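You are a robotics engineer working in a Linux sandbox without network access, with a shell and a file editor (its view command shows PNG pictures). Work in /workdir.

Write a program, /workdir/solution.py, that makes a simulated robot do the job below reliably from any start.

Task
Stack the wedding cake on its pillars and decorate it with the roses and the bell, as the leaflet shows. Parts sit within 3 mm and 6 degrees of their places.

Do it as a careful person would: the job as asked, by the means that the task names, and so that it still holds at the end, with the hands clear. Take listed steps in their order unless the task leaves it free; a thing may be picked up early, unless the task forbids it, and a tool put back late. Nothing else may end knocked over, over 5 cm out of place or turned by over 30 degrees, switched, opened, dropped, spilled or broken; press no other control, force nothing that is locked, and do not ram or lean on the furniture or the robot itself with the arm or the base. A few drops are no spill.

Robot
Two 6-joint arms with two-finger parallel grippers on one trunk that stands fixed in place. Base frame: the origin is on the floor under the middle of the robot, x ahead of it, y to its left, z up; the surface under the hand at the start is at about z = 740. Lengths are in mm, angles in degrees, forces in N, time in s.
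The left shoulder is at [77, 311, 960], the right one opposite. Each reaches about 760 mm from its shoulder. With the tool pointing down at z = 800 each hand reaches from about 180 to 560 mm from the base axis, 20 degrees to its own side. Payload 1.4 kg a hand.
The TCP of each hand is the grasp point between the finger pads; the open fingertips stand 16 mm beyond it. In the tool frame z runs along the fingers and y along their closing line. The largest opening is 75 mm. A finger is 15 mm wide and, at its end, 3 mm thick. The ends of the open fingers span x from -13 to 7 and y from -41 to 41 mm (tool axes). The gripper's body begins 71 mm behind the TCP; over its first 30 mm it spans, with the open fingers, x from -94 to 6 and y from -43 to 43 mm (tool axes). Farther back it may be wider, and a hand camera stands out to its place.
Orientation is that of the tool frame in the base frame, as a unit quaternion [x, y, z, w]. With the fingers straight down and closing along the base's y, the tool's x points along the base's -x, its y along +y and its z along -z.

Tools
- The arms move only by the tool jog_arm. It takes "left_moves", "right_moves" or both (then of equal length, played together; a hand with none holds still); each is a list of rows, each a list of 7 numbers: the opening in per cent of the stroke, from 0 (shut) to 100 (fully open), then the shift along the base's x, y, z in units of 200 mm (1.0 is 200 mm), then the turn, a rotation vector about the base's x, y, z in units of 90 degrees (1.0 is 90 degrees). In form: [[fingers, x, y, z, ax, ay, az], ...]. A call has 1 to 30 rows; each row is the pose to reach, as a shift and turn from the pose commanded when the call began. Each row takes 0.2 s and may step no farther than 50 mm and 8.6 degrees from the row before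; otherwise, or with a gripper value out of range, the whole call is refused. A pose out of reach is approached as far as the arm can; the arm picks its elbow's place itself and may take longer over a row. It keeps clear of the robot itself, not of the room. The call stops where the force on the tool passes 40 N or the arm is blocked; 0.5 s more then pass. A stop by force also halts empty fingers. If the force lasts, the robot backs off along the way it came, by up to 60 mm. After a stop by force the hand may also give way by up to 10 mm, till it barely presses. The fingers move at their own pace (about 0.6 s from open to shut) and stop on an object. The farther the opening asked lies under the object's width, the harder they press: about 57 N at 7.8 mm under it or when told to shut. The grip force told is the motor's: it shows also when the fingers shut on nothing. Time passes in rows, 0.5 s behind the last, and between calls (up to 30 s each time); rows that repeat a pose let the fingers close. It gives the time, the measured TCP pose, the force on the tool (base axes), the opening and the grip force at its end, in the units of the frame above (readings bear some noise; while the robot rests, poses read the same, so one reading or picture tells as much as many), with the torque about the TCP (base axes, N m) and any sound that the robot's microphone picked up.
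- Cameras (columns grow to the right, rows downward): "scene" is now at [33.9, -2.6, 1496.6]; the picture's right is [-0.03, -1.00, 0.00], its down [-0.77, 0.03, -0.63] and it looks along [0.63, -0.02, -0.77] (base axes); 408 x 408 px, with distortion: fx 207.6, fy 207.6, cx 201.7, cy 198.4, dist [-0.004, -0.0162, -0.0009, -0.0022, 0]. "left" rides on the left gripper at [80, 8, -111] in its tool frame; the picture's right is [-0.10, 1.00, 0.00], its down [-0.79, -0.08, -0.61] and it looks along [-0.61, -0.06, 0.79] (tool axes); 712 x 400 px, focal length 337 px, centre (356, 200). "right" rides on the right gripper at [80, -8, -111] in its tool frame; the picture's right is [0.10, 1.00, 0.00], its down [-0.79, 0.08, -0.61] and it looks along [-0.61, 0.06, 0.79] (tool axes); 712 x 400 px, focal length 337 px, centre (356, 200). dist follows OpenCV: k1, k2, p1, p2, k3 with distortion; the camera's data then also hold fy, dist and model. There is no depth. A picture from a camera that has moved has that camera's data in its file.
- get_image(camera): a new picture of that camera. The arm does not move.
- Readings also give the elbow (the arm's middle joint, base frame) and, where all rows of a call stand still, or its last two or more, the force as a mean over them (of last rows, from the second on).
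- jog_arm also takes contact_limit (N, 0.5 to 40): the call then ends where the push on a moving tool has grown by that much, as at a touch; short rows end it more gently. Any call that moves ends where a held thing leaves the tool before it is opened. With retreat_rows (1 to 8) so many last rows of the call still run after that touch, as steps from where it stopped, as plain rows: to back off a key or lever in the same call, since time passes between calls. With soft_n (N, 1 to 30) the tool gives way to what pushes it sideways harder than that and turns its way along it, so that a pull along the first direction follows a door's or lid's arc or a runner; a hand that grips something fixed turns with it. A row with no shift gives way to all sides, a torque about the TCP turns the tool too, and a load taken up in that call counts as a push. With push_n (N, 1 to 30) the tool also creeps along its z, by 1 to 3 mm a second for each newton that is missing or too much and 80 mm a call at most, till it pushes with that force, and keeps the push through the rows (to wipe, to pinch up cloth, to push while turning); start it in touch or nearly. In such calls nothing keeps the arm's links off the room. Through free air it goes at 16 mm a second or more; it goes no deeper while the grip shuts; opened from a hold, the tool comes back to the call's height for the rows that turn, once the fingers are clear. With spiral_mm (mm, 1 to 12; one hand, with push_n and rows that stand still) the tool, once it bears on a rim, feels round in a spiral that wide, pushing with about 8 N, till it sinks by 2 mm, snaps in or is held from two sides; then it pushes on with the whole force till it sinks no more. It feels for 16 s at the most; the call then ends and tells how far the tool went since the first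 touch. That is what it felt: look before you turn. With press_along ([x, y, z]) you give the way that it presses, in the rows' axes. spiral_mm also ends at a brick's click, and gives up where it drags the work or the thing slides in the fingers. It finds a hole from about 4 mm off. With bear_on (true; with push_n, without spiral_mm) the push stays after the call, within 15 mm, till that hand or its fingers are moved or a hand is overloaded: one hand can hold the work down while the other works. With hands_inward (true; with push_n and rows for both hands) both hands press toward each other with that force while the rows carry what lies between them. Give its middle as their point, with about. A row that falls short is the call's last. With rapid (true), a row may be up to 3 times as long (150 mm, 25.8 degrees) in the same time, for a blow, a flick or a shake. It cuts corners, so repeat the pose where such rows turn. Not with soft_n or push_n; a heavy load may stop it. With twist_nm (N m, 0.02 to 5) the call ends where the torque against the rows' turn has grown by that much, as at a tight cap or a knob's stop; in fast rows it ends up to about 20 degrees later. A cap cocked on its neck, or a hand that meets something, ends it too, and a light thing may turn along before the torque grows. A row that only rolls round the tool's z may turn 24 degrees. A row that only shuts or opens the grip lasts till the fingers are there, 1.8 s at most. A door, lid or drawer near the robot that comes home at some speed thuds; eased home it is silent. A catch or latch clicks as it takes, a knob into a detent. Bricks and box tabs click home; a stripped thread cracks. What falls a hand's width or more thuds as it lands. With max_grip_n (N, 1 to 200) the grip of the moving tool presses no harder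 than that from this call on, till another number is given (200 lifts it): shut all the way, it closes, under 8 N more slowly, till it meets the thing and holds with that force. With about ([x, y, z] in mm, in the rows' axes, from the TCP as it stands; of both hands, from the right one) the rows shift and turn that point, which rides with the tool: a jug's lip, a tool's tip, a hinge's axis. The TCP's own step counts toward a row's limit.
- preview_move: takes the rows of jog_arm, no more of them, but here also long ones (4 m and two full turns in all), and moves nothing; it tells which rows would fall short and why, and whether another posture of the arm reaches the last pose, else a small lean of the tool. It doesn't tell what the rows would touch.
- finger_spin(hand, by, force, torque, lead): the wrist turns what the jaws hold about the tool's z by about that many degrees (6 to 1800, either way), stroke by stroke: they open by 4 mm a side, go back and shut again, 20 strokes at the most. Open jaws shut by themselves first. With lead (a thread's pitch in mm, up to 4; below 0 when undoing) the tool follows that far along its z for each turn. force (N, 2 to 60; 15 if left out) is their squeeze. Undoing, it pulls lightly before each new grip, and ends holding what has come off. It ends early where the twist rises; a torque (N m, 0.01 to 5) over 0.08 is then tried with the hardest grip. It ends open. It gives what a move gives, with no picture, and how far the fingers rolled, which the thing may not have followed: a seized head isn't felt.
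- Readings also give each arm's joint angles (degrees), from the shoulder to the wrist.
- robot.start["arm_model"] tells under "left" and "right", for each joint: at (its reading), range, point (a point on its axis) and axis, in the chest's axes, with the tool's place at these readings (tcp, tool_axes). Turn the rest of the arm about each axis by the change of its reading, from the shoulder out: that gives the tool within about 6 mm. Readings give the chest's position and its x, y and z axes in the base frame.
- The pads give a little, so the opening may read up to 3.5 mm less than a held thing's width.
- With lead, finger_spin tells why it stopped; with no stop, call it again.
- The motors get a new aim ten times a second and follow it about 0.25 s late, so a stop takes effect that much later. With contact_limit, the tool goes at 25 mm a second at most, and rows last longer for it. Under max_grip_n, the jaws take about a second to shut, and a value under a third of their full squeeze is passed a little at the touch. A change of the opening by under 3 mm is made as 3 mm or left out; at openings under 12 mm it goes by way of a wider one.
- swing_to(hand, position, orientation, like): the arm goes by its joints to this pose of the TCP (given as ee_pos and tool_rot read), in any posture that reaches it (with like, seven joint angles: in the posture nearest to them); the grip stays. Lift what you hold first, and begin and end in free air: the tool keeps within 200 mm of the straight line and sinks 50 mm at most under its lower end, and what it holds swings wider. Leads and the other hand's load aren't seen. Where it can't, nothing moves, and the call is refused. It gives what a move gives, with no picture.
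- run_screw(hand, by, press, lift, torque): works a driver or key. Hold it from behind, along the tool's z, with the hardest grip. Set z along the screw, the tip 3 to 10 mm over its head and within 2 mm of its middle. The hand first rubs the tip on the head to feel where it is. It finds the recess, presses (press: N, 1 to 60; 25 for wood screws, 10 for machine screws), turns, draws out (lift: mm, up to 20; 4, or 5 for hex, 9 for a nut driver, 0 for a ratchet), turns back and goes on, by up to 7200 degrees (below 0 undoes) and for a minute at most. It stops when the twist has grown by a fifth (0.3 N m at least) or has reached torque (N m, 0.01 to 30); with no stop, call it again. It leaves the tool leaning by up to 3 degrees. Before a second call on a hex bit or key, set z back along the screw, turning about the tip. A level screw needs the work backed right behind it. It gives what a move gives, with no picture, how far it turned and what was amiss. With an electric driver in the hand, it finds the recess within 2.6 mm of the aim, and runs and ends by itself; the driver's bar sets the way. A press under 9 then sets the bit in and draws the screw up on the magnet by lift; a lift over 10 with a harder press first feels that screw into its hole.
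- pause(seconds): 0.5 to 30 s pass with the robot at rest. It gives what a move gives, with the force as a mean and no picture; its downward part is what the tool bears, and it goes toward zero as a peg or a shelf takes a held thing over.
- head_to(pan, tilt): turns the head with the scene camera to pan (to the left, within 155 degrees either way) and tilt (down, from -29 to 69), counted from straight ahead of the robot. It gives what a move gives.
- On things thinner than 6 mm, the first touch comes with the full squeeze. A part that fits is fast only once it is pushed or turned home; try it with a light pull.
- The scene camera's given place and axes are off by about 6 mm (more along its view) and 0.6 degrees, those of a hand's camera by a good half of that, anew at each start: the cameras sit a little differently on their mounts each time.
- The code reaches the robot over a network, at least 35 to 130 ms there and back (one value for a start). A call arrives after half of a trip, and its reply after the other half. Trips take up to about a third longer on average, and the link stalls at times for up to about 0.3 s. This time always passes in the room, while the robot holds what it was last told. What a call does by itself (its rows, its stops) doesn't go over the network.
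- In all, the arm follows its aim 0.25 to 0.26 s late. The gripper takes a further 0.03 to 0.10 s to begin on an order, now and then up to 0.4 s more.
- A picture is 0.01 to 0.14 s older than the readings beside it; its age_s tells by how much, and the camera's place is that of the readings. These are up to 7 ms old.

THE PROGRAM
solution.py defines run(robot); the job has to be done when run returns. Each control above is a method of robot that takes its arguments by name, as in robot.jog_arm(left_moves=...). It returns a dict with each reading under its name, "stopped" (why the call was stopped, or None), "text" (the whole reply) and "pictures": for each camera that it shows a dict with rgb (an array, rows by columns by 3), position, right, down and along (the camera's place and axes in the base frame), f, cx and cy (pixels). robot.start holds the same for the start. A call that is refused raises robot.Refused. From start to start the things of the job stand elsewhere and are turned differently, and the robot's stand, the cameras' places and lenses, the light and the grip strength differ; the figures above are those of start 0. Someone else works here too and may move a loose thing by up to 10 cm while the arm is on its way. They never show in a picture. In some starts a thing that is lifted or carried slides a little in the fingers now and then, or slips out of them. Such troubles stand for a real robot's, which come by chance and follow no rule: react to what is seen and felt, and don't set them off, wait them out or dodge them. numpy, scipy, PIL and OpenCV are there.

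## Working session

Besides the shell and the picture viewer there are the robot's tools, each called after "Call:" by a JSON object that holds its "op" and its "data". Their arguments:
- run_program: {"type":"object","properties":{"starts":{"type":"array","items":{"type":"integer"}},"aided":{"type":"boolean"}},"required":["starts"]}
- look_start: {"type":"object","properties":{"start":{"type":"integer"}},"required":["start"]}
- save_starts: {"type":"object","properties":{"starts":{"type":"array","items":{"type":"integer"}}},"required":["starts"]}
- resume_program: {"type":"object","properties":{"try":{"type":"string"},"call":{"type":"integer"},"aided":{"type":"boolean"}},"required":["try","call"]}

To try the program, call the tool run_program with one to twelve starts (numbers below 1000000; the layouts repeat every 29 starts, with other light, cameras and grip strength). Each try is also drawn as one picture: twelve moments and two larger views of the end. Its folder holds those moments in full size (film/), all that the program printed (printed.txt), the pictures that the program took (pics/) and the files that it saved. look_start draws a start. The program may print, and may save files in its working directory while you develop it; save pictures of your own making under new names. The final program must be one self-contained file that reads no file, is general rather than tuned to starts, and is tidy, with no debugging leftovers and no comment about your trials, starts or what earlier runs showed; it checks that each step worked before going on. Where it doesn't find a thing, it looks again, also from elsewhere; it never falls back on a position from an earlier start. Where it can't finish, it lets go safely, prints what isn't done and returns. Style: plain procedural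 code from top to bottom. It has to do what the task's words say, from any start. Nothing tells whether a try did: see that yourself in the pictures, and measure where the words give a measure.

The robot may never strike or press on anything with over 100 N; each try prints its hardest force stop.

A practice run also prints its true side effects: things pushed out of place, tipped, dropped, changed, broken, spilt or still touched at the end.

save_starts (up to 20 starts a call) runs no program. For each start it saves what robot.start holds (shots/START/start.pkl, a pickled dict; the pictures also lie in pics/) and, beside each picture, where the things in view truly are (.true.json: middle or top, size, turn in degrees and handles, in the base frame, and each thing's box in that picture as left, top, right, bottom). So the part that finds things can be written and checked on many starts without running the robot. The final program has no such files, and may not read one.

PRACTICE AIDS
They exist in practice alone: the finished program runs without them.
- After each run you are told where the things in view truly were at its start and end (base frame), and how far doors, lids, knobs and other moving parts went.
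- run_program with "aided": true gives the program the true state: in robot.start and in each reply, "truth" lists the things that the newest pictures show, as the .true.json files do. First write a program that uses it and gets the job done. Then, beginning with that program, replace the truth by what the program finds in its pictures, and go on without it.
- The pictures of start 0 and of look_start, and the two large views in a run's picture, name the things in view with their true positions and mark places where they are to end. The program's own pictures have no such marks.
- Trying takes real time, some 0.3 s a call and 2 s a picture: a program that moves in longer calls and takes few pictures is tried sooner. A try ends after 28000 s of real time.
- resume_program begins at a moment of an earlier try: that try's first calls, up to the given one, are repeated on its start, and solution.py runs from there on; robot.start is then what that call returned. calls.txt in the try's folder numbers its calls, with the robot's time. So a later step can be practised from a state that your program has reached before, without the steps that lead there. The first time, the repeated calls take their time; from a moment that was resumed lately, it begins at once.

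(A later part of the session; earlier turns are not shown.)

```bash
cd /workdir/dev; cat cal.py parts.py
```

```text
def calibrate(arms, cake, yaw):
    """Fit both arms' errors to pictures of the bottom tier's holes. Returns the tier's place and yaw."""
    sightings = []
    for arm in arms:
        s, views, whites = arm["sign"], [], []
        set_fingers(arm, 75, rows=1)
        for x, y, z, heading, pitch in [(-20, 90, 950, -70, 15), (-30, 80, 885, -65, 30), (-50, 30, 920, -30, 10), (-60, 0, 880, 0, 18), (-80, 30, 910, 15, 5)]:
            place = np.array([cake[0] + x, cake[1] + s * y, z])
            pitch = next(p for p in range(pitch, 60, 4) if to_reading(arm, place, attitude(s * heading, p)))
            travel(arm, place, attitude(s * heading, pitch))
            views.append(look(arm))
        travel(arm, [300, s * 330, 980], attitude(0, 10))
        find_lens(arm, views)
        for view in views:
            view = placed(arm, view, arm["errors"])
            spots = dark_spots(view)
            seen, holes = match(on_level(view, spots, BOTTOM_TOP), BOTTOM_HOLES, cake, yaw, 45, 60)
            if len(seen) >= 4:
                sightings.append((arms.index(arm), view, spots[seen], holes))
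                around = cv2.blur(view["rgb"], (5, 5))[tuple(np.clip(spots[seen] + [18, 0], 0, [711, 399]).astype(int).T[::-1])]
                whites += list(around / around[:, 1:2])
        if sum(sighting[0] == arms.index(arm) for sighting in sightings) < 4:
            print("few", [(s[0], len(s[3])) for s in sightings])
            return None
        arm["white"] = np.median(whites, axis=0).astype(np.float32)
    prior = np.r_[arms[0]["errors"], arms[1]["errors"], cake[:2], yaw]
    spread = np.r_[np.tile(np.r_[[0.6, 1, 1, 1, 1, 2], 0.01, 0.04, 0.05, 0.2, 0.4, 0.4, 0.025, [0.3] * 3], 2), 15, 15, 30]
    play_spread = np.r_[0.4, 0.4, 0.3, np.radians([0.1, 0.1, 0.15])]

    def misfit(x):
        values = prior + x[:35] * spread
        holes = BOTTOM_HOLES @ spin(values[34]).T + [values[32], values[33], BOTTOM_TOP]
        parts = [x]
        for (k, view, spots, which), loose in zip(sightings, x[35:].reshape(-1, 6) * play_spread):
            view = placed(arms[k], view, values[16 * k:16 * k + 16])
            view = dict(view, at=view["at"] + loose[:3], axes=turn(loose[3:]) @ view["axes"])
            parts.append((project(view, holes[which]) - spots).ravel() / 0.3)
        return np.concatenate(parts)

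    fit = least_squares(misfit, np.zeros(35 + 6 * len(sightings)), loss="soft_l1", f_scale=2, max_nfev=15)
    values = prior + fit.x[:35] * spread
    if fit.cost > 100:
        print("bad", fit.cost)
        return None
    arms[0]["errors"], arms[1]["errors"] = values[:16], values[16:32]
    print("cal", [(s[0], len(s[3])) for s in sightings], fit.cost, values[32:], "\n", values[:16], arms[0]["lens"], "\n", values[16:32], arms[1]["lens"])
    return np.array([values[32], values[33], BOTTOM_TOP]), values[34]


# ---------------------------------------------------------------- round parts in pictures

def pillar_profile(spike, height):
    return [(-spike, 1.0), (7 - spike, 3.6), (0, 3.6), (0, 9.4), (3, 9.4), (3, 7), (height - 15, 7), (height - 15, 9.4), (height, 9.4)]


ROSE_PROFILE = [(-22, 0.5), (-18, 2.1), (0, 2.1), (0, 7.6), (8, 10.6), (17, 12.8), (21, 8.5)]
BELL_PROFILE = [(-22, 0.5), (-18, 2.1), (0, 2.1), (0, 16.5), (3, 16), (10, 12.2), (22, 10.4), (28, 8), (31, 3), (33, 3), (36, 4.2), (39, 2)]
STEM = (-0.27, -0.53, 0.4)
WOOD = (0.3, -0.55, 0.55)
PILLAR = {"colour": "white", "rack": 790, "pitch": 52, "width": 18.5, "pad": 0, "force": 30}
ROSE = {"profile": ROSE_PROFILE, "rings": (), "rack": 770, "pitch": 60, "width": 27, "hold": 17, "pad": 3, "force": 20}
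PARTS = {
    "tall pillar": dict(PILLAR, profile=pillar_profile(44, 50), rings=(3.0, 35.3), hold=41),
    "short pillar": dict(PILLAR, profile=pillar_profile(33, 30), rings=(3.0, 15.3), hold=22),
    "red rose": dict(ROSE, colour=(1.3, -0.1, 0.7)),
    "pink rose": dict(ROSE, colour=(0.55, 0.1, 0.45)),
    "yellow rose": dict(ROSE, colour=(0.1, -1.4, 0.8)),
    "bell": dict(ROSE, profile=BELL_PROFILE, colour=(0.3, -1.4, 0.8), width=23, hold=19, pad=10, force=20),
}


def likeness(view, colour):
    """How well each pixel fits a colour: white, gold, or one given by redness, blueness and spread."""
    rgb = view["rgb"] / view["white"]
    if colour == "white":
        return np.clip((3 * rgb[..., 2] - 2 * rgb[..., 1]) / 170, -0.2, 1.3)
    if colour == "gold":
        return np.clip(1.5 * np.log((rgb.min(2, where=[True, True, False], initial=999) + 30) / (rgb[..., 2] + 30)), 0, 1.3)
    logs = np.log(cv2.GaussianBlur(rgb, (0, 0), 0.7) + 8)
    redness, blueness = np.minimum(logs[..., 0] - logs[..., 1], 1.3), np.maximum(logs[..., 2] - logs[..., 1], -1.4)
    near = 1 - np.hypot(redness - colour[0], blueness - colour[1]) / colour[2]
    return np.clip(1.5 * near, 0, 1) * np.clip((rgb.max(2) - 25) / 30, 0, 1)


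def edges(image, blur=4):
    return cv2.GaussianBlur(image, (0, 0), 0.7) - cv2.GaussianBlur(image, (0, 0), blur)


def outline(view, part, seat, axis):
    """Polygons in the picture that cover the part's stem, its body and its gold rings."""
    side = np.cross(axis, view["at"] - seat)
    side /= norm(side)
    angles = np.linspace(0, 2 * np.pi, 24, endpoint=False)
    circle = np.outer(np.cos(angles), side) + np.outer(np.sin(angles), np.cross(side, axis))
    count = len(part["profile"])
    sizes = np.array(part["profile"] + [(height + edge, 9.9) for height in part["rings"] for edge in (0.9, -0.9)], float)
    circles = project(view, seat + sizes[:, :1, None] * axis + sizes[:, 1:, None] * circle).astype(np.float32)
    hulls = [cv2.convexHull(np.vstack(circles[k:k + 2]))[:, 0] for k in range(count - 1)]
    rings = [np.vstack([circles[k, :13], circles[k + 1, 12::-1]]) for k in range(count, len(circles), 2)]
    mouth = [project(view, seat + part["profile"][-1][0] * axis + 6 * circle)] if rings else []
    return {"stem": hulls[:2], "body": hulls[3:], "rings": rings, "mouth": mouth}


def stencil(filled, cut, corner, size):
    canvas = np.zeros((size[1] * 4, size[0] * 4), np.uint8)
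    for polygons, value in ((filled, 255), (cut, 0)):
        for polygon in polygons:
            cv2.fillPoly(canvas, [np.round((polygon - corner + 0.375) * 64).astype(np.int32)], value, shift=4)
    return cv2.resize(canvas, tuple(size), interpolation=cv2.INTER_AREA).astype(np.float32) / 255


def frame(polygons, margin):
    points = np.vstack(polygons)
    corner = np.floor(points.min(0)).astype(int) - margin
    return corner, np.ceil(points.max(0)).astype(int) + margin - corner


def crop(image, corner, size):
    return cv2.warpAffine(image, np.float32([[1, 0, -corner[0]], [0, 1, -corner[1]]]), tuple(size), flags=cv2.INTER_NEAREST)


def slide(marks, filled, cut, reach, blur):
    """How well a stencil fits a picture's marks at each shift up to reach (pixels)."""
    corner, size = frame(filled, 3 * blur)
    shape = stencil(filled, cut, corner, size)
    piece = crop(marks, corner - reach, size + 2 * reach)
    scores = [cv2.matchTemplate(layer, shape, cv2.TM_CCORR) for layer in cv2.split(piece)]
    return (scores[0] if len(scores) == 1 else np.linalg.norm(scores, axis=0)) / (shape * edges(shape, blur)).sum()


def peak(scores):
    _, score, _, (x, y) = cv2.minMaxLoc(cv2.resize(scores, None, fx=8, fy=8, interpolation=cv2.INTER_CUBIC))
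    return score, (np.array([x, y]) + 0.5) / 8 - len(scores) / 2


def marks_of(view, colour, blur):
    """A picture's edges in one colour, worked out once."""
    key = ("marks", colour, blur)
    if key not in view:
        view[key] = edges(likeness(view, colour), blur)
    return view[key]


def features(view, part, seat, axis, reach):
    """Heights along the part of what shows best on it, each with its scores for shifts up to reach."""
    shape = outline(view, part, seat, axis)
    if part["rings"]:
        return [(height, slide(marks_of(view, "gold", 2), [ring], [], reach, 2)) for height, ring in zip(part["rings"], shape["rings"])]
    return [(part["profile"][-1][0] / 2, slide(marks_of(view, part["colour"], 4), shape["body"], [], reach, 4)),
            (part["profile"][0][0] / 2, slide(marks_of(view, STEM, 4), shape["stem"], shape["body"], reach, 4))]


def find_standing(view, part, seat, reach):
    """Look for an upright part within reach (mm) of a place. Returns how well it shows, and its place."""
    middle = UP * part["profile"][-1][0] / 2
    for distance in (reach, 3):
        pixels = int(distance * view["f"] / norm(seat - view["at"])) + 2
        shape = outline(view, part, seat, UP)
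        score, step = peak(slide(marks_of(view, part["colour"], 4), shape["body"], shape["rings"] + shape["mouth"], pixels, 4))
        seat = on_level(view, project(view, seat + middle) + step, seat[2] + middle[2]) - middle
    return score, seat


def find_held(view, part, grip, doubt):
    """Fit the part's seat and axis in the tool's frame, starting from grip. Returns how well it shows, and the new grip.

    Its distance from the camera may change by about doubt (mm).
    """
    place, rot = view["tool"]
    tip = part["profile"][0][0]
    sight = grip[0] + tip * grip[1] - rot.T @ (view["at"] - place)
    sight /= norm(sight)
    across = np.array([[sight[2], 0, -sight[0]], [0, 1, 0], sight])

    def posed(x):
        swing = turn(np.radians([x[3], x[4], 0]))
        return swing @ grip[0] + x[:3] @ across, swing @ grip[1]

    def pixel(x, height):
        seat, axis = posed(x)
        return project(view, place + rot @ (seat + height * axis))

    def fitted(x, seen):
        return least_squares(lambda x: np.r_[np.ravel([(pixel(x, h) - at) / error for h, at, error in seen]), x / [2, 2, doubt, 2.5, 2.5]], x).x

    x, error = np.zeros(5), 0.4 if part["rings"] else 2.5
    found = features(view, part, place + rot @ grip[0], rot @ grip[1], 28)
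    _, step = peak(sum(cv2.GaussianBlur(cv2.dilate(scores, np.ones((9, 1))), (0, 0), 1) for _, scores in found))
    x = fitted(x, [(height, pixel(x, height) + step, error) for height, _ in found])
    for reach in (7, 3):
        seat, axis = posed(x)
        peaks = [(height, *peak(scores)) for height, scores in features(view, part, place + rot @ seat, rot @ axis, reach)]
        seen = [(height, pixel(x, height) + step, error) for height, _, step in peaks]
        x = fitted(x, seen)
    seat, axis = posed(x)
    shape = outline(view, part, place + rot @ seat, rot @ axis)
    corner, size = np.round(pixel(x, tip)).astype(int) - [11, 6], np.array([23, 22 if part["rings"] else 14])
    piece = crop(view["rgb"][..., 2], corner - 8, size + 16)
    fit, step = peak(-cv2.matchTemplate(piece, cv2.GaussianBlur(stencil(shape["stem"], [], corner, size), (0, 0), 0.8), cv2.TM_CCOEFF_NORMED))
    view["tipfit"] = (round(fit, 2), step)
    if fit > 0.85 and np.abs(step).max() < 7.5:
        x = fitted(x, seen + [(tip, pixel(x, tip) + step, 0.3)])
    return min(score for _, score, _ in peaks), posed(x)


def arc(view, centre, radius, span, count):
    """Points of a level circle about centre, on the side that faces the camera."""
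    toward = view["at"] - centre
    angles = np.arctan2(toward[1], toward[0]) + np.radians(np.linspace(-span, span, count))
    return centre + radius * np.c_[np.cos(angles), np.sin(angles), 0 * angles]


def search(view, layers, origin, spans):
    """The shift and yaw about origin, within spans, that bring points onto their marks. Layers are (marks, points).

    Returns the mean of the marks there, and that shift and yaw.
    """
    best, grid = np.zeros(4), np.mgrid[[slice(-1, 1.01, 0.2 if span else 3) for span in spans]].reshape(4, -1).T * spans
    while True:
        step = 0.2 * np.abs(grid[:, :2]).max() * view["f"] / norm(origin - view["at"])
        tried, total = best + grid, 0
        for marks, points in layers:
            local = points - origin
            flat = (local[:, 0] + 1j * local[:, 1]) * np.exp(1j * np.radians(tried[:, 3:]))
            moved = np.dstack([flat.real, flat.imag, 0 * flat.real + local[:, 2]]) + origin + tried[:, None, :3]
            wide = cv2.GaussianBlur(cv2.dilate(marks, np.ones((int(step / 3) * 2 + 1,) * 2)), (0, 0), 0.1 + step / 4)
            total += cv2.remap(wide, project(view, moved).astype(np.float32), None, cv2.INTER_LINEAR).mean(1)
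        best, grid = tried[total.argmax()], grid * 0.4
        if step < 0.3:
            return total.max() / len(layers), best
```

```bash
cd /workdir/dev; cat scene.py peg.py
```

```text
# ---------------------------------------------------------------- the table from the head

TIER_SHAPES = {"bottom": (118, 100, 76.5), "middle": (72, 60, 66), "top": (42, 30, 56)}


def head_view(picture):
    """The head's picture, freed of distortion and balanced on the white of the cake."""
    lens = np.array([[picture["f"], 0, picture["cx"] - 0.5], [0, picture.get("fy", picture["f"]), picture["cy"] - 0.5], [0, 0, 1]])
    plain = np.array([[2 * picture["f"], 0, 400], [0, 2 * picture["f"], 400], [0, 0, 1]])
    rgb = cv2.remap(picture["rgb"], *cv2.initUndistortRectifyMap(lens, np.array(picture.get("dist", [0.0] * 5)), None, plain, (800, 800), cv2.CV_32FC1), cv2.INTER_CUBIC)
    view = {"rgb": rgb.astype(np.float32), "f": 2 * picture["f"], "middle": np.array([400.0, 400.0]), "at": np.array(picture["position"], float),
            "axes": tidy(np.c_[picture["right"], picture["down"], picture["along"]])}
    view["ground"] = on_level(view, np.dstack(np.meshgrid(np.arange(800), np.arange(800))), TABLE + 30)
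    x, y = view["ground"][..., 0], view["ground"][..., 1]
    middle = view["rgb"][(x > 280) & (x < 560) & (np.abs(y) < 300)]
    view["white"] = np.median(middle[middle.min(1) > np.percentile(middle.min(1), 88)], axis=0) / 230
    view["table"] = (x > 230) & (x < 780) & (np.abs(y) < 560)
    return view


def find_tiers(view, names):
    """Places (x, y) of the named tiers that stand on the table, the larger first."""
    pale = (view["rgb"] / view["white"]).min(2)
    ground = np.median(pale[view["table"]])
    white, found = np.clip((pale - ground) / (205 - ground), 0, 1), {}
    for name in names:
        plate, cake, height = TIER_SHAPES[name]
        part = {"profile": [(0, 1)] * 3 + [(8, plate), (12, plate), (12, cake), (height, cake)], "rings": ()}
        marks, best = edges(white, 8), (0, None)
        for x, y in np.mgrid[300:601:100, -400:401:100].reshape(2, -1).T:
            seat = np.array([x, y, TABLE])
            for reach in (35, 5):
                score, step = peak(slide(marks, outline(view, part, seat, UP)["body"], [], reach, 8))
                seat = on_level(view, project(view, seat + 25 * UP) + step, TABLE + 25) - 25 * UP
            if score > best[0] and 220 < seat[0] < 640:
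                best = (score, seat)
        if best[0] < 0.3:
            continue
        found[name] = best[1][:2]
        white *= 1 - cv2.dilate(stencil(outline(view, part, best[1], UP)["body"], [], np.zeros(2), (800, 800)), np.ones((5, 5)))
    return found


def find_rack(view, sign):
    """Points (x, y) of the wooden rack on one side of the table, or None."""
    wood = ((likeness(view, WOOD) > 0.5) & view["table"] & (sign * view["ground"][..., 1] > 0)).astype(np.uint8)
    wood = cv2.morphologyEx(cv2.morphologyEx(wood, cv2.MORPH_OPEN, np.ones((3, 3))), cv2.MORPH_CLOSE, np.ones((9, 9)))
    count, labels, boxes, _ = cv2.connectedComponentsWithStats(wood)
    if count < 2 or boxes[1:, 4].max() < 500:
        return None
    return view["ground"][labels == 1 + boxes[1:, 4].argmax()][:, :2]


# ---------------------------------------------------------------- keeping clear

def hand_points(arm, opening):
    """Balls (x, y, z, radius) in the tool's frame that stand for fingers, gripper and camera."""
    balls = [(x, side * (opening / 2 + thick), z, 0) for z in (15, 5, -5, -20, -35, -52) for side in (1, -1)
             for x in np.linspace(-4.6 - 0.7 * (15.6 - z), 5.6, 4) for thick in (0, 3 + 0.32 * (15.6 - z))]
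    balls += [(x, y, z, 0) for x in (-94, -70, -44, -20, 6) for y in (-43, -20, 0, 20, 43) for z in (-71, -101)]
    balls += [(x, y, -72, 0) for x in (-55, -25, 6) for y in (-63, 63)]
    balls += [(-44, 0, z, 35) for z in (-110, -140, -170)] + [(88, 8 * arm["sign"], -120, 24), (45, 0, -130, 10)]
    return np.array(balls, float)


def gap(balls, posts):
    """The least distance from balls (x, y, z, radius) to upright posts (x, y, radius, top)."""
    posts = np.array(posts, float)[:, None]
    beside = np.hypot(balls[:, 0] - posts[..., 0], balls[:, 1] - posts[..., 1]) - posts[..., 2]
    above = balls[:, 2] - posts[..., 3]
    return (np.hypot(np.maximum(beside, 0), np.maximum(above, 0)) + np.minimum(np.maximum(beside, above), 0) - balls[:, 3]).min()


def clearance(arm, q, opening, posts):
    """How far forearm, hand and load keep from the posts and the robot's shoulders at joint angles q."""
    place, rot, axes, points = chain(arm, q)
    place, rot = true_pose(arm, (place, rot), error_terms(arm, q))
    hand = np.vstack([hand_points(arm, opening), arm["load"]])
    balls = np.vstack([np.c_[place + hand[:, :3] @ rot.T, hand[:, 3]], np.r_[points[4] + 15 * axes[4], 42],
                       np.c_[np.linspace(points[3], points[2], 6), [40] * 6]])
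    shoulders = np.hypot(np.maximum(balls[:, 0] - 165, 0), np.maximum(np.abs(balls[:, 2] - 827) - 29, 0)) - balls[:, 3]
    return min(gap(balls, posts), shoulders.min())


def room(arm, place, rot, opening, posts):
    """The clearance at a true pose, or minus infinity if it is out of reach."""
    s = arm["sign"]
    for start in ([0, 45, 100, 20, 90, 0], [-30 * s, 45, 120, 20, 60, -90 * s]):
        goal = to_reading(dict(arm, q=np.radians(start)), place, rot)
        if goal is not None:
            return clearance(arm, goal[2], opening, posts)
    return -np.inf


def bearing(arm, place):
    return np.degrees(np.arctan2(*(place[:2] - arm["points"][0][:2])[::-1]))


def best_attitude(arm, target, height, pad, pitch, opening, posts, reaches):
    """Of the ways to hold the pads at a height over a target, the one with most room. Returns that room and the tool's axes.

    The target has to stay in the camera's sight, and the hand has to reach each (back, up) of reaches from there.
    """
    best = (-np.inf, None)
    for offset in sorted(range(-120, 121, 12), key=abs):
        heading = bearing(arm, target) + offset
        rot = attitude(heading, pitch)
        place = target + height * UP - pad * rot[:, 2]
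        free = room(arm, place, rot, opening, posts)
        if free < -5 or any(room(arm, place + spin(heading) @ [-back, 0, up], rot, opening, posts) == -np.inf for back, up in reaches):
            continue
        sight = np.c_[np.linspace(target, place + rot @ arm["lens"], 20)[3:], np.zeros(17)]
        free = min(free, gap(sight, posts), 8) - abs(offset) / 60
        if free > best[0]:
            best = (free, rot)
        if best[0] >= 8 - abs(offset) / 60:
            break
    return best


def hole_of(tier, k):
    return tier["top"] + spin(tier["yaw"]) @ tier["holes"][k]


def posts_of(world):
    """Everything that stands on the table, as upright posts (x, y, radius, top)."""
    posts = [(0, 0, 0, 0)] + world["racks"]["left"] + world["racks"]["right"]
    for name, tier in world["tiers"].items():
        plate, cake, height = TIER_SHAPES[name]
        x, y, top = tier["top"]
        posts += [(x, y, cake, top), (x, y, plate, top - height + (7 if name == "bottom" else 16))]
        posts += [(*hole_of(tier, k)[:2], PARTS[part]["width"] / 2 + 1, top + PARTS[part]["profile"][-1][0]) for k, part in tier["filled"].items()]
    for part, seat in world["stock"]["left"] + world["stock"]["right"]:
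        posts.append((*seat[:2], PARTS[part]["width"] / 2 + 1, seat[2] + PARTS[part]["profile"][-1][0]))
    return posts


# ---------------------------------------------------------------- planting pillars, roses and the bell

def find_holes(view, tier, reach, swing=8):
    """Fit a tier's place and yaw to the empty holes that a picture shows. Returns those holes' numbers."""
    empty = np.array([k for k in range(len(tier["holes"])) if k not in tier["filled"]], int)
    spots = dark_spots(view)
    seen, which = match(on_level(view, spots, tier["top"][2]), tier["holes"][empty], tier["top"], tier["yaw"], reach, swing)

    def misfit(x):
        holes = tier["holes"][empty[which]] @ spin(tier["yaw"] + x[3]).T + tier["top"] + x[:3]
        return np.r_[(project(view, holes) - spots[seen]).ravel() / 0.4, x / [reach, reach, 1.5, swing / 8]]

    if len(seen) >= (1 if reach < 25 else min(3, len(tier["holes"]))):
        x = least_squares(misfit, np.zeros(4)).x
        tier["top"], tier["yaw"] = tier["top"] + x[:3], tier["yaw"] + x[3]
        return list(empty[which])
    return []


def find_pillars(view, tier, reach, swing):
    """Fit a tier's place and yaw to the gold rings of the four pillars on it. Returns how well they show."""
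    heights = PARTS[tier["filled"][0]]["rings"]
    rings = np.vstack([arc(view, hole_of(tier, k) + height * UP, 9.9, 80, 9) for k in range(4) for height in heights])
    score, change = search(view, [(np.minimum(marks_of(view, "gold", 2), 0.2), rings)], tier["top"], [reach, reach, 4, swing])
    tier["top"], tier["yaw"] = tier["top"] + change[:3], tier["yaw"] + change[3]
    return score


def park(arm):
    travel(arm, [290, arm["sign"] * 380, 1010], attitude(0, 10))


def take_stock(arm, world, names):
    """Look over the rack on the arm's side and list the parts that stand in it."""
    park(arm)
    rack = find_rack(head_view(arm["robot"].get_image(camera="scene")["pictures"]["scene"]), arm["sign"])
    if rack is None:
        raise Failed("the rack on the %s is not to be seen" % arm["side"])
    level = PARTS[names[0]]["rack"]
    (x, y), sides, angle = cv2.minAreaRect(rack.astype(np.float32))
    middle = np.array([x, y, level])
    heading = bearing(arm, middle)
    for pitch in range(20, 56, 5):
        rot = attitude(heading, pitch)
        place = middle - rot @ (arm["lens"] + arm["mount_axes"] @ [0, -85, 270])
        place[2] = max(place[2], level + 95)
        if room(arm, place, rot, 75, posts_of(world)) > 15:
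            break
    arm["opening"] = 75
    travel(arm, place, rot)
    view, found = look(arm), []
    along = spin(angle if sides[0] > sides[1] else angle + 90)
    for name in names:
        for offset in np.mgrid[-105:106:30, -45:46:30, :1].reshape(3, -1).T:
            found.append((*find_standing(view, PARTS[name], middle + along @ offset, 16), name))
    stock = []
    for score, seat, name in sorted(found, key=lambda item: -item[0]):
        centre = project(view, seat + UP * PARTS[name]["profile"][-1][0] / 2)
        if score > 0.35 and all(norm(seat - other) > 30 and norm(centre - at) > 22 for _, other, at, _ in stock):
            stock.append((name, seat, centre, score))
    steps = np.abs([(a[1] - b[1]) @ along for a in stock for b in stock if a is not b]).reshape(-1, 3)
    lengths = np.hypot(steps[:, 0], steps[:, 1])[steps[:, 1] < 25]
    pitch = PARTS[names[0]]["pitch"]
    scale = (lengths @ (pitch * np.round(lengths / pitch)) + 5000) / (lengths @ lengths + 5000)
    world["stock"][arm["side"]] = [(name, view["at"] + (seat - view["at"]) * scale) for name, seat, _, _ in stock]
    world["racks"][arm["side"]] = [(*(middle + along @ [u, v, 0])[:2], 33, level) for u in (-78, -39, 0, 39, 78) for v in (-24, 24)]
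    print("stock", [(n[:5], round(c, 2)) for n, s, _, c in stock], scale, world["stock"][arm["side"]][:1])


def plan_planting(arm, world, name, seat, tier, k):
    """The height at which to grip a part, and the tool's axes for taking and for planting it."""
    part, posts, best = PARTS[name], posts_of(world), (-np.inf,)
    stem, top = -part["profile"][0][0], part["profile"][-1][0]
    others = [post for post in posts if norm(post[:2] - seat[:2]) > 1]
    for pitch in range(6, 58, 3):
        rot = attitude(0, pitch)
        camera = {"at": rot @ (arm["lens"] - part["pad"] * UP), "axes": rot @ arm["mount_axes"], "f": 337, "middle": np.array([356, 200])}
        hold = next((hold for hold in range(part["hold"], 18, -2) if project(camera, -(hold + stem) * UP)[1] > 26), min(part["hold"], 19))
        taking = best_attitude(arm, seat, hold, part["pad"], pitch, part["width"] + 22, others, [(-6, stem + 16), (40, stem + top + 14)])
        if taking[0] < 0:
            continue
        planting = best_attitude(arm, hole_of(tier, k), hold, part["pad"], pitch, part["width"] + 10, posts, [(-8, stem + hover_height(tier) + 6), (25, stem + hover_height(tier))])
        free = min(taking[0], planting[0])
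        if free > best[0] + 0.5:
            best = (free, hold, taking[1], planting[1])
        if free > 3:
            break
    if best[0] < 0:
        raise Failed("there is no way to bring the %s to its place" % name)
    print("plan", name, k, "room %.1f hold %d pitch %d" % (best[0], best[1], np.degrees(np.arccos(-best[2][2, 2])).round()), [round(np.degrees(np.arctan2(-r[0, 1], r[1, 1]))) for r in best[2:]])
    return best[1:]


def hover_height(tier):
    return 14 + max([PARTS[name]["profile"][-1][0] for name in tier["filled"].values()] + [20])


def holding(arm, part):
    return abs(arm["width"] - part["width"]) < 6


def take(arm, part, seat, hold, rot):
    """Draw a part out of its rack. Returns its seat and axis in the tool's frame, or None."""
    stem, top = -part["profile"][0][0], part["profile"][-1][0]
    back = -np.cross(rot[:, 1], UP)

    def pose(offset):
        return seat + hold * UP - part["pad"] * rot[:, 2] + offset, rot

    above = (top - hold + 30) * UP
    arm["opening"] = part["width"] + 22
    travel(arm, *pose(above + 25 * UP + 45 * back))
    for offset, reach in ((above + 35 * back, 18), (above - 12 * UP + 8 * back, 8)):
        glide(arm, pose(offset), step=20)
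        score, seat = find_standing(look(arm), part, seat, reach)
        print("  stand %.2f" % score, seat)
        if score < 0.22:
            glide(arm, pose(above + 25 * UP + 45 * back), step=20)
            return None
    glide(arm, pose(above - 16 * UP), pose(0), step=5, learn=0)
    set_fingers(arm, 0, rows=7, max_grip_n=part["force"])
    place, axes = true_pose(arm)
    grip = (axes.T @ (seat - place) * [1, 0, 1], axes.T @ UP)
    if not holding(arm, part):
        set_fingers(arm, part["width"] + 22)
        glide(arm, pose(above), pose(above + 25 * UP + 45 * back), step=20)
        return None
    glide(arm, (place + (stem + 12) * UP, axes), (place + (stem + top + 12) * UP + 42 * back, axes), learn=0)
    print("  took", arm["width"], grip[0])
    return grip


def plant(arm, part, grip, tier, k, rot):
    """Bring the held part's tip into a hole, lower it and let go. Returns whether it went in."""
    stem, top = -part["profile"][0][0], part["profile"][-1][0]

    def pose(offset):
        axes = turn(np.cross(rot @ grip[1], UP)) @ rot
        return hole_of(tier, k) + offset - axes @ (grip[0] - stem * grip[1]), axes

    def tip():
        place, axes = true_pose(arm)
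        return place + axes @ (grip[0] - stem * grip[1]) - hole_of(tier, k)

    sight = grip[0] - stem * grip[1] - arm["lens"]
    ray = rot @ sight / norm(sight)
    ahead, aside = np.cross(rot[:, 1], UP), rot[:, 1]
    high, low = hover_height(tier), 0.05 * norm(sight) / norm(ray[:2])
    travel(arm, *pose(ray / ray[2] * high + 20 * arm["sign"] * rot[:, 1]))
    for attempt, (short, beside) in enumerate([(1, 0), (1, 0), (1, 0), (2.2, 0), (1, 0.8), (1, -0.8), (0, 0), (2.2, 0.8), (2.2, -0.8)]):
        view = look(arm)
        score, grip = find_held(view, part, grip, 3 if part["rings"] and attempt < 2 else 0.3)
        seen = find_holes(view, tier, 8 if attempt else 20)
        print("  held %.2f" % score, grip[0], grip[1] * 57.3, view["tipfit"], "holes", len(seen), k in seen, hole_of(tier, k))
        if not holding(arm, part) or score < 0.12 or not seen:
            return False
        aim = beside * aside - short * ahead
        if attempt == 0:
            glide(arm, pose(aim + high * UP), step=15)
        else:
            for height in np.linspace(low, 4, 4)[1:]:
                left = glide(arm, pose(aim + height * UP), step=0.7)
            glide(arm, pose(aim - 5.5 * UP), step=0.7, learn=0)
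            if tip()[2] < -2.5:
                glide(arm, pose(tip() * [1, 1, 0] - 14 * UP), step=2, learn=0)
            touch = tip()
            print("  start", left, "touch", touch @ np.c_[ahead, aside, UP])
            if touch[2] < -8:
                break
            grip = (grip[0] - sight / norm(sight) * np.clip(touch[2] + 1.5, -3, 3) / ray[2], grip[1])
            glide(arm, pose(aim + (low + 8) * UP), learn=0)
        glide(arm, pose(aim + low * UP), step=4)
    else:
        return False
    rest = glide(arm, pose(touch * [1, 1, 0] - (stem - 1) * UP), step=4, learn=0)
    print("  rest", rest)
    glide(arm, true_pose(arm), learn=0)
    set_fingers(arm, part["width"] + 10, rows=4)
    place, axes = true_pose(arm)
    lift = max(high, top + 14) + 16 - (place[2] - tier["top"][2])
    glide(arm, (place + lift * UP, axes), (place + (lift + 10) * UP + 20 * ray / ray[2] * [1, 1, 0], axes), step=15)
    return True


def decorate(arm, world, name, tier, k):
    """Take a part from its rack and plant it in a tier's hole."""
    part = PARTS[name]
    for _ in range(3):
        stock = world["stock"][arm["side"]]
        if name not in [item[0] for item in stock]:
            take_stock(arm, world, [other for other in PARTS if PARTS[other]["rack"] == part["rack"]])
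            continue
        seat = min((seat for other, seat in stock if other == name), key=lambda seat: norm(seat - arm["points"][0]) * (1 if k > 1 else -1))
        hold, taking, planting = plan_planting(arm, world, name, seat, tier, k)
        grip = take(arm, part, seat, hold, taking)
        world["stock"][arm["side"]] = [item for item in stock if item[1] is not seat and grip]
        if grip:
            if not plant(arm, part, grip, tier, k, planting):
                raise Failed("the %s did not go in" % name)
            view = look(arm)
            find_holes(view, tier, 8)
            score, seat = find_standing(view, part, hole_of(tier, k), 8)
            print("  check %.2f" % score, seat - hole_of(tier, k))
            tier["filled"][k] = name
            return
    raise Failed("no %s could be taken" % name)
```

```bash
cd /workdir/dev; cat tier.py main.py dbg.py; cat /workdir/tmp/w.py; cat views.py zoom.py
```

```text
# ---------------------------------------------------------------- the middle tier, between two open hands

RIM_TOUCH = np.array([[-7.0, -37.5, 11], [-7.0, 37.5, 11]])
MIDDLE_WEIGHT = 4.5
SQUEEZE = 3.3


def cradle(centre, heading, gap=0.0):
    """The tool's pose at which both open fingers stand a gap away from the rim of the plate with this centre."""
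    rot = attitude(heading, 42)
    return centre - (61.5 + gap) * spin(heading)[:, 0] - rot @ RIM_TOUCH.mean(0), rot


def touches(pose):
    return pose[0] + RIM_TOUCH @ pose[1].T


def rigid_terms(points):
    """How a small shift and turn about the origin move points."""
    return np.vstack([np.c_[np.eye(3), np.cross(np.eye(3), point).T] for point in points])


def cradle_pushes(headings, squeeze, weight):
    """Each hand's force and moment that squeeze the plate, bear a weight and balance each other."""
    poses = [cradle(np.zeros(3), heading) for heading in headings]
    points = np.vstack([touches(pose) for pose in poses])
    balance, forces = rigid_terms(points).T, -squeeze * points.ravel() / 72
    forces += np.linalg.pinv(balance) @ (np.r_[weight * UP, 0, 0, 0] - balance @ forces)
    return [rigid_terms(touches(pose) - pose[0]).T @ part for pose, part in zip(poses, forces.reshape(2, 6))]


def bear(arms, hold, step=6.0, learn=0.0, **changes):
    """Take both hands evenly to a changed hold. Returns the shift and turn by which the plate is off."""
    start, keys = dict(hold), ("centres", "headings", "gap", "squeeze", "weight")
    hold.update(changes)
    count = int(1 + max(np.abs(hold[key] - start[key]).max() / most for key, most in zip(keys, (step, step / 4, step, 0.8, 0.8))))
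    poses, pushes = [], []
    for share in np.arange(1, count + 1) / count:
        centres, headings, gap, squeeze, weight = [start[key] + share * (hold[key] - start[key]) for key in keys]
        near = [cradle(np.zeros(3), heading, gap) for heading in headings]
        swing = turn(hold["bias"][3:])
        poses.append([(centre + hold["bias"][:3] + swing @ place, swing @ rot) for centre, (place, rot) in zip(centres, near)])
        pushes.append(cradle_pushes(headings, squeeze, weight))
    paths = [guided(arm, [pose[k] for pose in poses], [push[k] for push in pushes]) for k, arm in enumerate(arms)]
    stopped = play_together(arms, [path + path[-1:] * (1 + max(map(len, paths)) - len(path)) for path in paths])
    if stopped:
        raise Failed("the hands were stopped: " + stopped)
    points = np.vstack([touches(pose) for pose in near])
    found = np.vstack([touches(true_pose(arm)) - centre for arm, centre in zip(arms, centres)])
    off = np.linalg.lstsq(rigid_terms(points), (found - points).ravel(), rcond=None)[0]
    hold["bias"] = hold["bias"] - learn * off
    if squeeze == SQUEEZE and np.linalg.norm(found - off[:3], axis=1).mean() < 64:
        raise Failed("the middle tier is not between the hands")
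    print("bear", off[:3].round(1), np.degrees(off[3:]).round(1), "gap %.1f" % np.mean(np.linalg.norm((found - off[:3])[:, :2], axis=1) - 72), "lag", [round(norm(a["aim"][0] - a["read"][0])) for a in arms],
          [np.degrees(turn_of(spin(-h) @ true_pose(arm)[1] @ rot.T @ spin(h))).round(1).tolist() for arm, (_, rot), h in zip(arms, near, headings)])
    return off


def look_at(arm, point, distance, offset=0):
    """A picture of a point from about this distance, taken from a free place turned by offset about it."""
    choices = []
    for pitch in range(10, 56, 5):
        rot = attitude(bearing(arm, point) + offset, pitch)
        place = point - rot @ (arm["lens"] + arm["mount_axes"] @ [0, -0.3 * distance, distance])
        place[2] = max(place[2], point[2] + 60)
        choices.append((min(room(arm, place, rot, 75, posts_of(arm["world"])), 15) - pitch / 100, place, rot))
    travel(arm, *max(choices, key=lambda choice: choice[0])[1:])
    return look(arm)


def find_tier(arm, name):
    """Look at a tier's top from near by and fit its place and yaw."""
    tier = arm["world"]["tiers"][name]
    arm["opening"] = 75
    for distance, reach, swing in ((200, 45, 46), (170, 10, 8)):
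        seen = find_holes(look_at(arm, tier["top"], distance), tier, reach, swing)
        print("find", name, seen, tier["top"], tier["yaw"])
        if not seen:
            raise Failed("the %s tier is not to be seen" % name)


def plan_cradle(arms, start, goal, swing):
    """The hands' headings, and the turn of the tier, that take it from start to goal with most room."""
    world = arms[0]["world"]
    posts = posts_of(dict(world, tiers={name: tier for name, tier in world["tiers"].items() if name != "middle"}))
    angles, best = np.arange(10, 131, 4), (-np.inf,)

    def rooms(arm, centre, turned, stops):
        free = [min(room(arm, *cradle(centre + up * UP, turned - arm["sign"] * angle, away), 75, posts) for up, away in stops) for angle in angles]
        return np.minimum(np.minimum(free, 10), np.where(np.isinf(np.roll(free, 1) + np.roll(free, -1)), 3, 10))

    taking = [rooms(arm, start, 0, [(0, 10), (goal[2] - start[2] + 35, 0)]) for arm in arms]
    for turned in (swing + 45) % 90 - 45 + np.array([0, -90, 90]):
        left, right = [np.minimum(free, rooms(arm, goal, turned, [(0, 12), (35, 0), (70, 14)])) for arm, free in zip(arms, taking)]
        askew = np.abs(180 - angles[:, None] - angles)
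        scores = np.where(askew < 50, np.minimum(left[:, None], right) - askew / 8, -np.inf)
        if scores.max() > best[0]:
            i, j = np.unravel_index(scores.argmax(), scores.shape)
            best = (scores.max(), np.array([-angles[i], angles[j]], float), turned, min(left[i], right[j]))
    print("cradle", best)
    return best[1:3]


def stack_middle(arms):
    """Lift the middle tier by the rim of its plate and lower its feet into the tall pillars."""
    bottom, middle = arms[0]["world"]["tiers"]["bottom"], arms[0]["world"]["tiers"]["middle"]
    centres = []
    for arm in arms:
        find_tier(arm, "middle")
        centres.append(middle["top"] - 55 * UP)
        if arm["side"] == "left":
            park(arm)
    centres, seat = np.array(centres), 49.5 * UP
    headings, turned = plan_cradle(arms, centres[0], bottom["top"] + seat, bottom["yaw"] - middle["yaw"])
    for k in (1, 0):
        travel(arms[k], *cradle(centres[k] + 130 * UP, headings[k], 12))
    print("hover", [(find_holes(look(arm), copy, 8), copy["top"]) for arm, copy in zip(arms, [dict(middle), dict(middle)])])
    hold = {"centres": centres + 130 * UP, "headings": headings, "gap": 12, "squeeze": 0, "weight": 0, "bias": np.zeros(6)}
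    bear(arms, hold, 15, 0.8, centres=centres + 14 * UP, gap=10)
    bear(arms, hold, 3, centres=centres)
    bear(arms, hold, 3, gap=0)
    bear(arms, hold, squeeze=SQUEEZE)
    bear(arms, hold, weight=MIDDLE_WEIGHT)
    bear(arms, hold, 3, 0.8, centres=centres + 15 * UP)
    over = np.array([bottom["top"] + seat + 32 * UP] * 2)
    bear(arms, hold, 6, 0.8, centres=np.c_[centres[:, :2], over[:, 2]])
    bear(arms, hold, 6, 0.8, centres=over, headings=headings + turned)
    seen = [dict(bottom), dict(bottom)]
    print("rings", [(find_pillars(look(arm), tier, 12, 8), tier["top"], tier["yaw"]) for arm, tier in zip(arms, seen)])
    goal = np.array([tier["top"] + seat for tier in seen])
    swing = np.mean([tier["yaw"] for tier in seen]) - bottom["yaw"]
    for height, step in ((26, 2), (21, 1), (17, 1)):
        bear(arms, hold, step, 0.7, centres=goal + height * UP, headings=headings + turned + swing)
    T(arms[0]["robot"])
    off = bear(arms, hold, 1.2, centres=goal + 3 * UP)
    bear(arms, hold, 1.5, centres=goal - UP)
    bear(arms, hold, weight=0)
    bear(arms, hold, squeeze=0)
    bear(arms, hold, 3, gap=12)
    bear(arms, hold, 10, centres=goal + 70 * UP, gap=14)
    middle["top"], middle["yaw"] = bottom["top"] + 104 * UP, bottom["yaw"]
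    for arm in arms:
        park(arm)


# ---------------------------------------------------------------- the job

ROSE_ORDER = ["yellow rose", "pink rose", "red rose", "red rose", "pink rose", "yellow rose"]


def new_tier(name, place, yaw, holes):
    return {"top": np.array([place[0], place[1], TABLE + TIER_SHAPES[name][2]]), "yaw": yaw, "holes": holes, "filled": {}}


def prepare(robot):
    world = {"tiers": {}, "stock": {"left": [], "right": []}, "racks": {"left": [], "right": []}}
    left, right = new_arm(robot, "left", world), new_arm(robot, "right", world)
    robot.head_to(pan=0, tilt=55)
    park(right)
    park(left)
    for _ in range(4):
        places = find_tiers(head_view(robot.get_image(camera="scene")["pictures"]["scene"]), TIER_SHAPES)
        fitted = calibrate([right, left], places["bottom"], 0) if len(places) == 3 else None
        if fitted:
            break
    else:
        raise Failed("the cake was not found")
    off = fitted[0][:2] - places["bottom"]
    world["tiers"] = {"bottom": new_tier("bottom", *fitted, BOTTOM_HOLES), "middle": new_tier("middle", places["middle"] + off, 0, MIDDLE_HOLES),
             "top": new_tier("top", places["top"] + off, 0, np.zeros((1, 3)))}
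    return left, right, world


def far_first(arm, tier, holes):
    return sorted(holes, key=lambda k: -norm(hole_of(tier, k) - arm["points"][0]))


# ======== dev logging
import sys, pickle, base64, copy
np.set_printoptions(suppress=True, linewidth=200, precision=2)
LOG = []
CALLS = [0]
MARKS = {}
NOTE = ['']
HEADS = set()
class Counted:
    def __init__(s, robot): s.r = robot; s.start = robot.start
    def __getattr__(s, n):
        if n == 'Refused': return s.r.Refused
        def f(**k):
            out = getattr(s.r, n)(**k)
            CALLS[0] += 1
            head = out.get('text', '').split('time_s')[0].strip()
            if n == 'jog_arm' and head not in HEADS: HEADS.add(head); print('TEXT', CALLS[0], head[:300])
            return out
        return f
_look, _play = look, play_together
def look(arm, tag=None):
    v = _look(arm)
    LOG.append(dict(kind='view', call=CALLS[0], side=arm['side'], tag=tag or sys._getframe(1).f_code.co_name, width=arm['width'], lens=arm['lens'].copy(), view=dict(v, rgb=v['rgb'].astype(np.uint8)), note=NOTE[0]))
    return v
def play_together(arms, paths, **o):
    r = _play(arms, paths, **o)
    for arm, poses in zip(arms, paths):
        LOG.append(dict(kind='play', call=CALLS[0], side=arm['side'], aim=poses[-1], read=arm['read'], q=arm['q'], force=arm['force'], width=arm['width'], stop=r, true=true_pose(arm)))
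    if r: print('STOP', r)
    return r
def mark(name, L, R, **state):
    play(L, [L['aim']])
    MARKS[name] = copy.deepcopy(dict(call=CALLS[0], L=dict(L, robot=None), R=dict(R, robot=None), state=state))
    print('MARK', name, CALLS[0])
def restore(robot):
    m = pickle.loads(base64.b64decode(STATE))
    m['L']['robot'] = m['R']['robot'] = robot
    CALLS[0] = m['call']
    for a in (m['L'], m['R']): a['sag'] = a['sag'] if len(a['sag']) == 3 else np.zeros(3); a['world']=m['state']['W']; a['world'].setdefault('racks',{'left':[(*p[:2],35,p[2]) for _,p in a['world']['stock']['left']],'right':[]}); a.setdefault('load',np.zeros((0,4))); a.setdefault('push',np.zeros(6)); a.setdefault('white', np.float32([1.03,1,0.95] if a['sign']>0 else [1.06,1,0.97]))
    return m['L'], m['R'], m['state']
def save(**k):
    pickle.dump(dict(log=LOG, marks=MARKS, **k), open('log.pkl', 'wb'))
def show(arm, t=''):
    p, r = true_pose(arm)
    print(t, arm['side'], 'true', p.round(1), 'lag', (arm['read'][0] - arm['aim'][0]).round(1), np.degrees(turn_of(arm['read'][1] @ arm['aim'][1].T)).round(1), 'F', arm['force'], 'w', arm['width'], 'q', np.degrees(arm['q']).round())
def truth(robot, camera='scene'):
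    return robot.get_image(camera=camera).get('truth')
def thing(robot, name, camera='scene'):
    r = [t for t in truth(robot, camera) if t['name'] == name]
    return r[0] if r else None
def dev_start(robot):
    L, R = new_arm(robot, 'left'), new_arm(robot, 'right')
    travel(R, [300, -400, 980], attitude(0, 10))
    for _ in range(3):
        t = thing(robot, 'bottom tier')
        r = calibrate([R, L], np.array(t['centre'][:2]), t['yaw'] + 90)
        if r: return L, R, r[0], r[1]
def tr(arm, p, a, tag=None):
    try:
        travel(arm, p, a); show(arm)
        if tag: return look(arm, tag)
    except Failed as e: print(e)
def run(robot):
    try: experiment(Counted(robot))
    finally: save()
def T(robot, name='middle tier'):
    t=thing(robot,name); print('      TRUE',t and (t['centre'],t['yaw'],t['tilt']))
import sys,time; sys.path.insert(0,'/workdir/dev')
from ld import *
for f in 'core cal parts scene peg tier main'.split(): exec(open(f'/workdir/dev/{f}.py').read())
import json
def things(n):
    T=json.load(open(f'/workdir/shots/{n}/pics/000_scene.true.json'))
    return T if isinstance(T,list) else T.get('things',T)
L,R=new_arm(Fake(0),'left',None),new_arm(Fake(0),'right',None)
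def world_of(n):
    T=things(n); N={t['name']:t for t in T}
    W={'tiers':{},'stock':{'left':[],'right':[]},'racks':{}}
    for k,h in (('bottom',BOTTOM_HOLES),('middle',MIDDLE_HOLES),('top',np.zeros((1,3)))):
        t=N[k+' tier']; W['tiers'][k]=new_tier(k,t['centre'],t['yaw']+90,h)
    for t in T:
        if t['name'] in('tall pillar','short pillar'): W['stock']['left'].append((t['name'],np.r_[t['centre'][:2],790.]))
        if t['name']=='rose pick': W['stock']['right'].append(('red rose',np.r_[t['centre'][:2],770.]))
        if t['name']=='bell topper': W['stock']['right'].append(('bell',np.r_[t['centre'][:2],770.]))
    W['racks']={k:[(*p[:2],35,p[2]) for _,p in v] for k,v in W['stock'].items()}; L['world']=R['world']=W
    return W
def views(run):
    return [dict(l['view'],rgb=l['view']['rgb'].astype(np.float32),tag=l['tag'],side=l['side'],width=l['width']) for l in load(run)['log'] if l['kind']=='view']
import copy
import sys; sys.path.insert(0,'/workdir/dev')
from ld import *
import cv2
# views.py run cols scale tagregex [first last] 
import re
run,cols,scale,rx=sys.argv[1],int(sys.argv[2]),float(sys.argv[3]),sys.argv[4]
V=[(i,l) for i,l in enumerate([l for l in load(run)['log'] if l['kind']=='view']) if re.search(rx,'%s %s'%(l['side'],l['tag']))]
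if len(sys.argv)>5: V=[v for v in V if int(sys.argv[5])<=v[0]<=int(sys.argv[6])]
ims=[]
for i,l in V:
    im=l['view']['rgb'][::-1,::-1,::-1].copy()
    im=cv2.resize(im,None,fx=scale,fy=scale,interpolation=cv2.INTER_CUBIC if scale>1 else cv2.INTER_AREA)
    cv2.putText(im,'%d %s %s'%(i,l['side'],l['tag']),(4,14),0,0.5,(255,0,0),1); ims.append(im)
while len(ims)%cols: ims.append(np.zeros_like(ims[0]))
cv2.imwrite('/workdir/tmp/m.png',np.vstack([np.hstack(ims[i:i+cols]) for i in range(0,len(ims),cols)]))
import sys; sys.path.insert(0,'/workdir/dev')
from ld import *
import cv2,re
# zoom.py run tagregex x0 y0 x1 y1 scale cols [first last]  (flipped picture coordinates)
run,rx=sys.argv[1:3]; x0,y0,x1,y1=map(int,sys.argv[3:7]); z=float(sys.argv[7]); cols=int(sys.argv[8])
V=[(i,l) for i,l in enumerate([l for l in load(run)['log'] if l['kind']=='view']) if re.search(rx,'%s %s'%(l['side'],l['tag']))]
if len(sys.argv)>9: V=[v for v in V if int(sys.argv[9])<=v[0]<=int(sys.argv[10])]
ims=[]
for i,l in V:
    im=cv2.resize(l['view']['rgb'][::-1,::-1,::-1][y0:y1,x0:x1].copy(),None,fx=z,fy=z,interpolation=cv2.INTER_CUBIC)
    cv2.putText(im,'%d %s'%(i,l['tag']),(4,14),0,0.5,(255,0,0),1); ims.append(im)
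while len(ims)%cols: ims.append(np.zeros_like(ims[0]))
cv2.imwrite('/workdir/tmp/m.png',np.vstack([np.hstack(ims[i:i+cols]) for i in range(0,len(ims),cols)]))
```

```bash
cd /workdir; ls runs | tail -8; cat runs/042_start2/printed.txt | tail -30; python3 dev/views.py 042_start2 2 1 '.' 2 9; cat dev/ld.py
```

```text
035_start0
036_start0
037_start0
038_start2
039_start2
040_start2
041_start2
042_start2
TEXT 454 
find top [np.int64(0)] [ 302.88 -265.81  796.  ] 0.0
find top [np.int64(0)] [ 303.01 -265.96  796.  ] 0.0
      TRUE ([300.0, -270.0, 768.0], -53.0, 0)
36 pick [-80, -70, -60, -50, 40, 50, 60, 70, 80, 90, 100] put [-30, -20, -10, 0, 10, 20, 30, 40, 50, 60, 70, 80, 90, 100, 110]
42 pick [-80, -70, -60, -50, 40, 50, 60, 70, 80, 90] put [-30, -20, -10, 0, 10, 20, 30, 40, 50, 60, 70, 80, 90, 100, 110]
48 pick [-70, -60, -50, 40, 50, 60, 70, 80, 90] put [-30, -20, -10, 0, 10, 20, 30, 40, 50, 60, 70, 80, 90, 100, 110]
50
 right true [ 302.9 -265.6  778.3] lag [0.9 0.3 1. ] [-0.3 -0.   0.1] F [-0.4  0.5  0.1] w 56.6 q [ -9.   6. 160. -11.  55. -51.]
      TRUE ([300.0, -270.0, 768.0], -53.0, 0)
      TRUE ([298.0, -271.0, 829.0], -53.0, 1)
MARK topup 472
      TRUE ([385.0, -53.0, 997.0], -54.0, 1)
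      TRUE ([387.0, -51.0, 982.0], -53.0, 1)
 right true [386.4 -44.8 993.3] lag [-0.5 -3.1 -1. ] [-0.6  0.6 -0.1] F [0.8 0.4 0.2] w 56.6 q [ 34.   5. 103.  33.  79. -12.]
STOP fell short
MARK topover 483
import sys,pickle
import numpy as np
np.set_printoptions(suppress=True,linewidth=200,precision=2)
def load(run): return pickle.load(open(f'/workdir/runs/{run}/log.pkl','rb'))
class Fake:
    def __init__(s,n=0): s.start=pickle.load(open(f'/workdir/shots/{n}/start.pkl','rb'))
```

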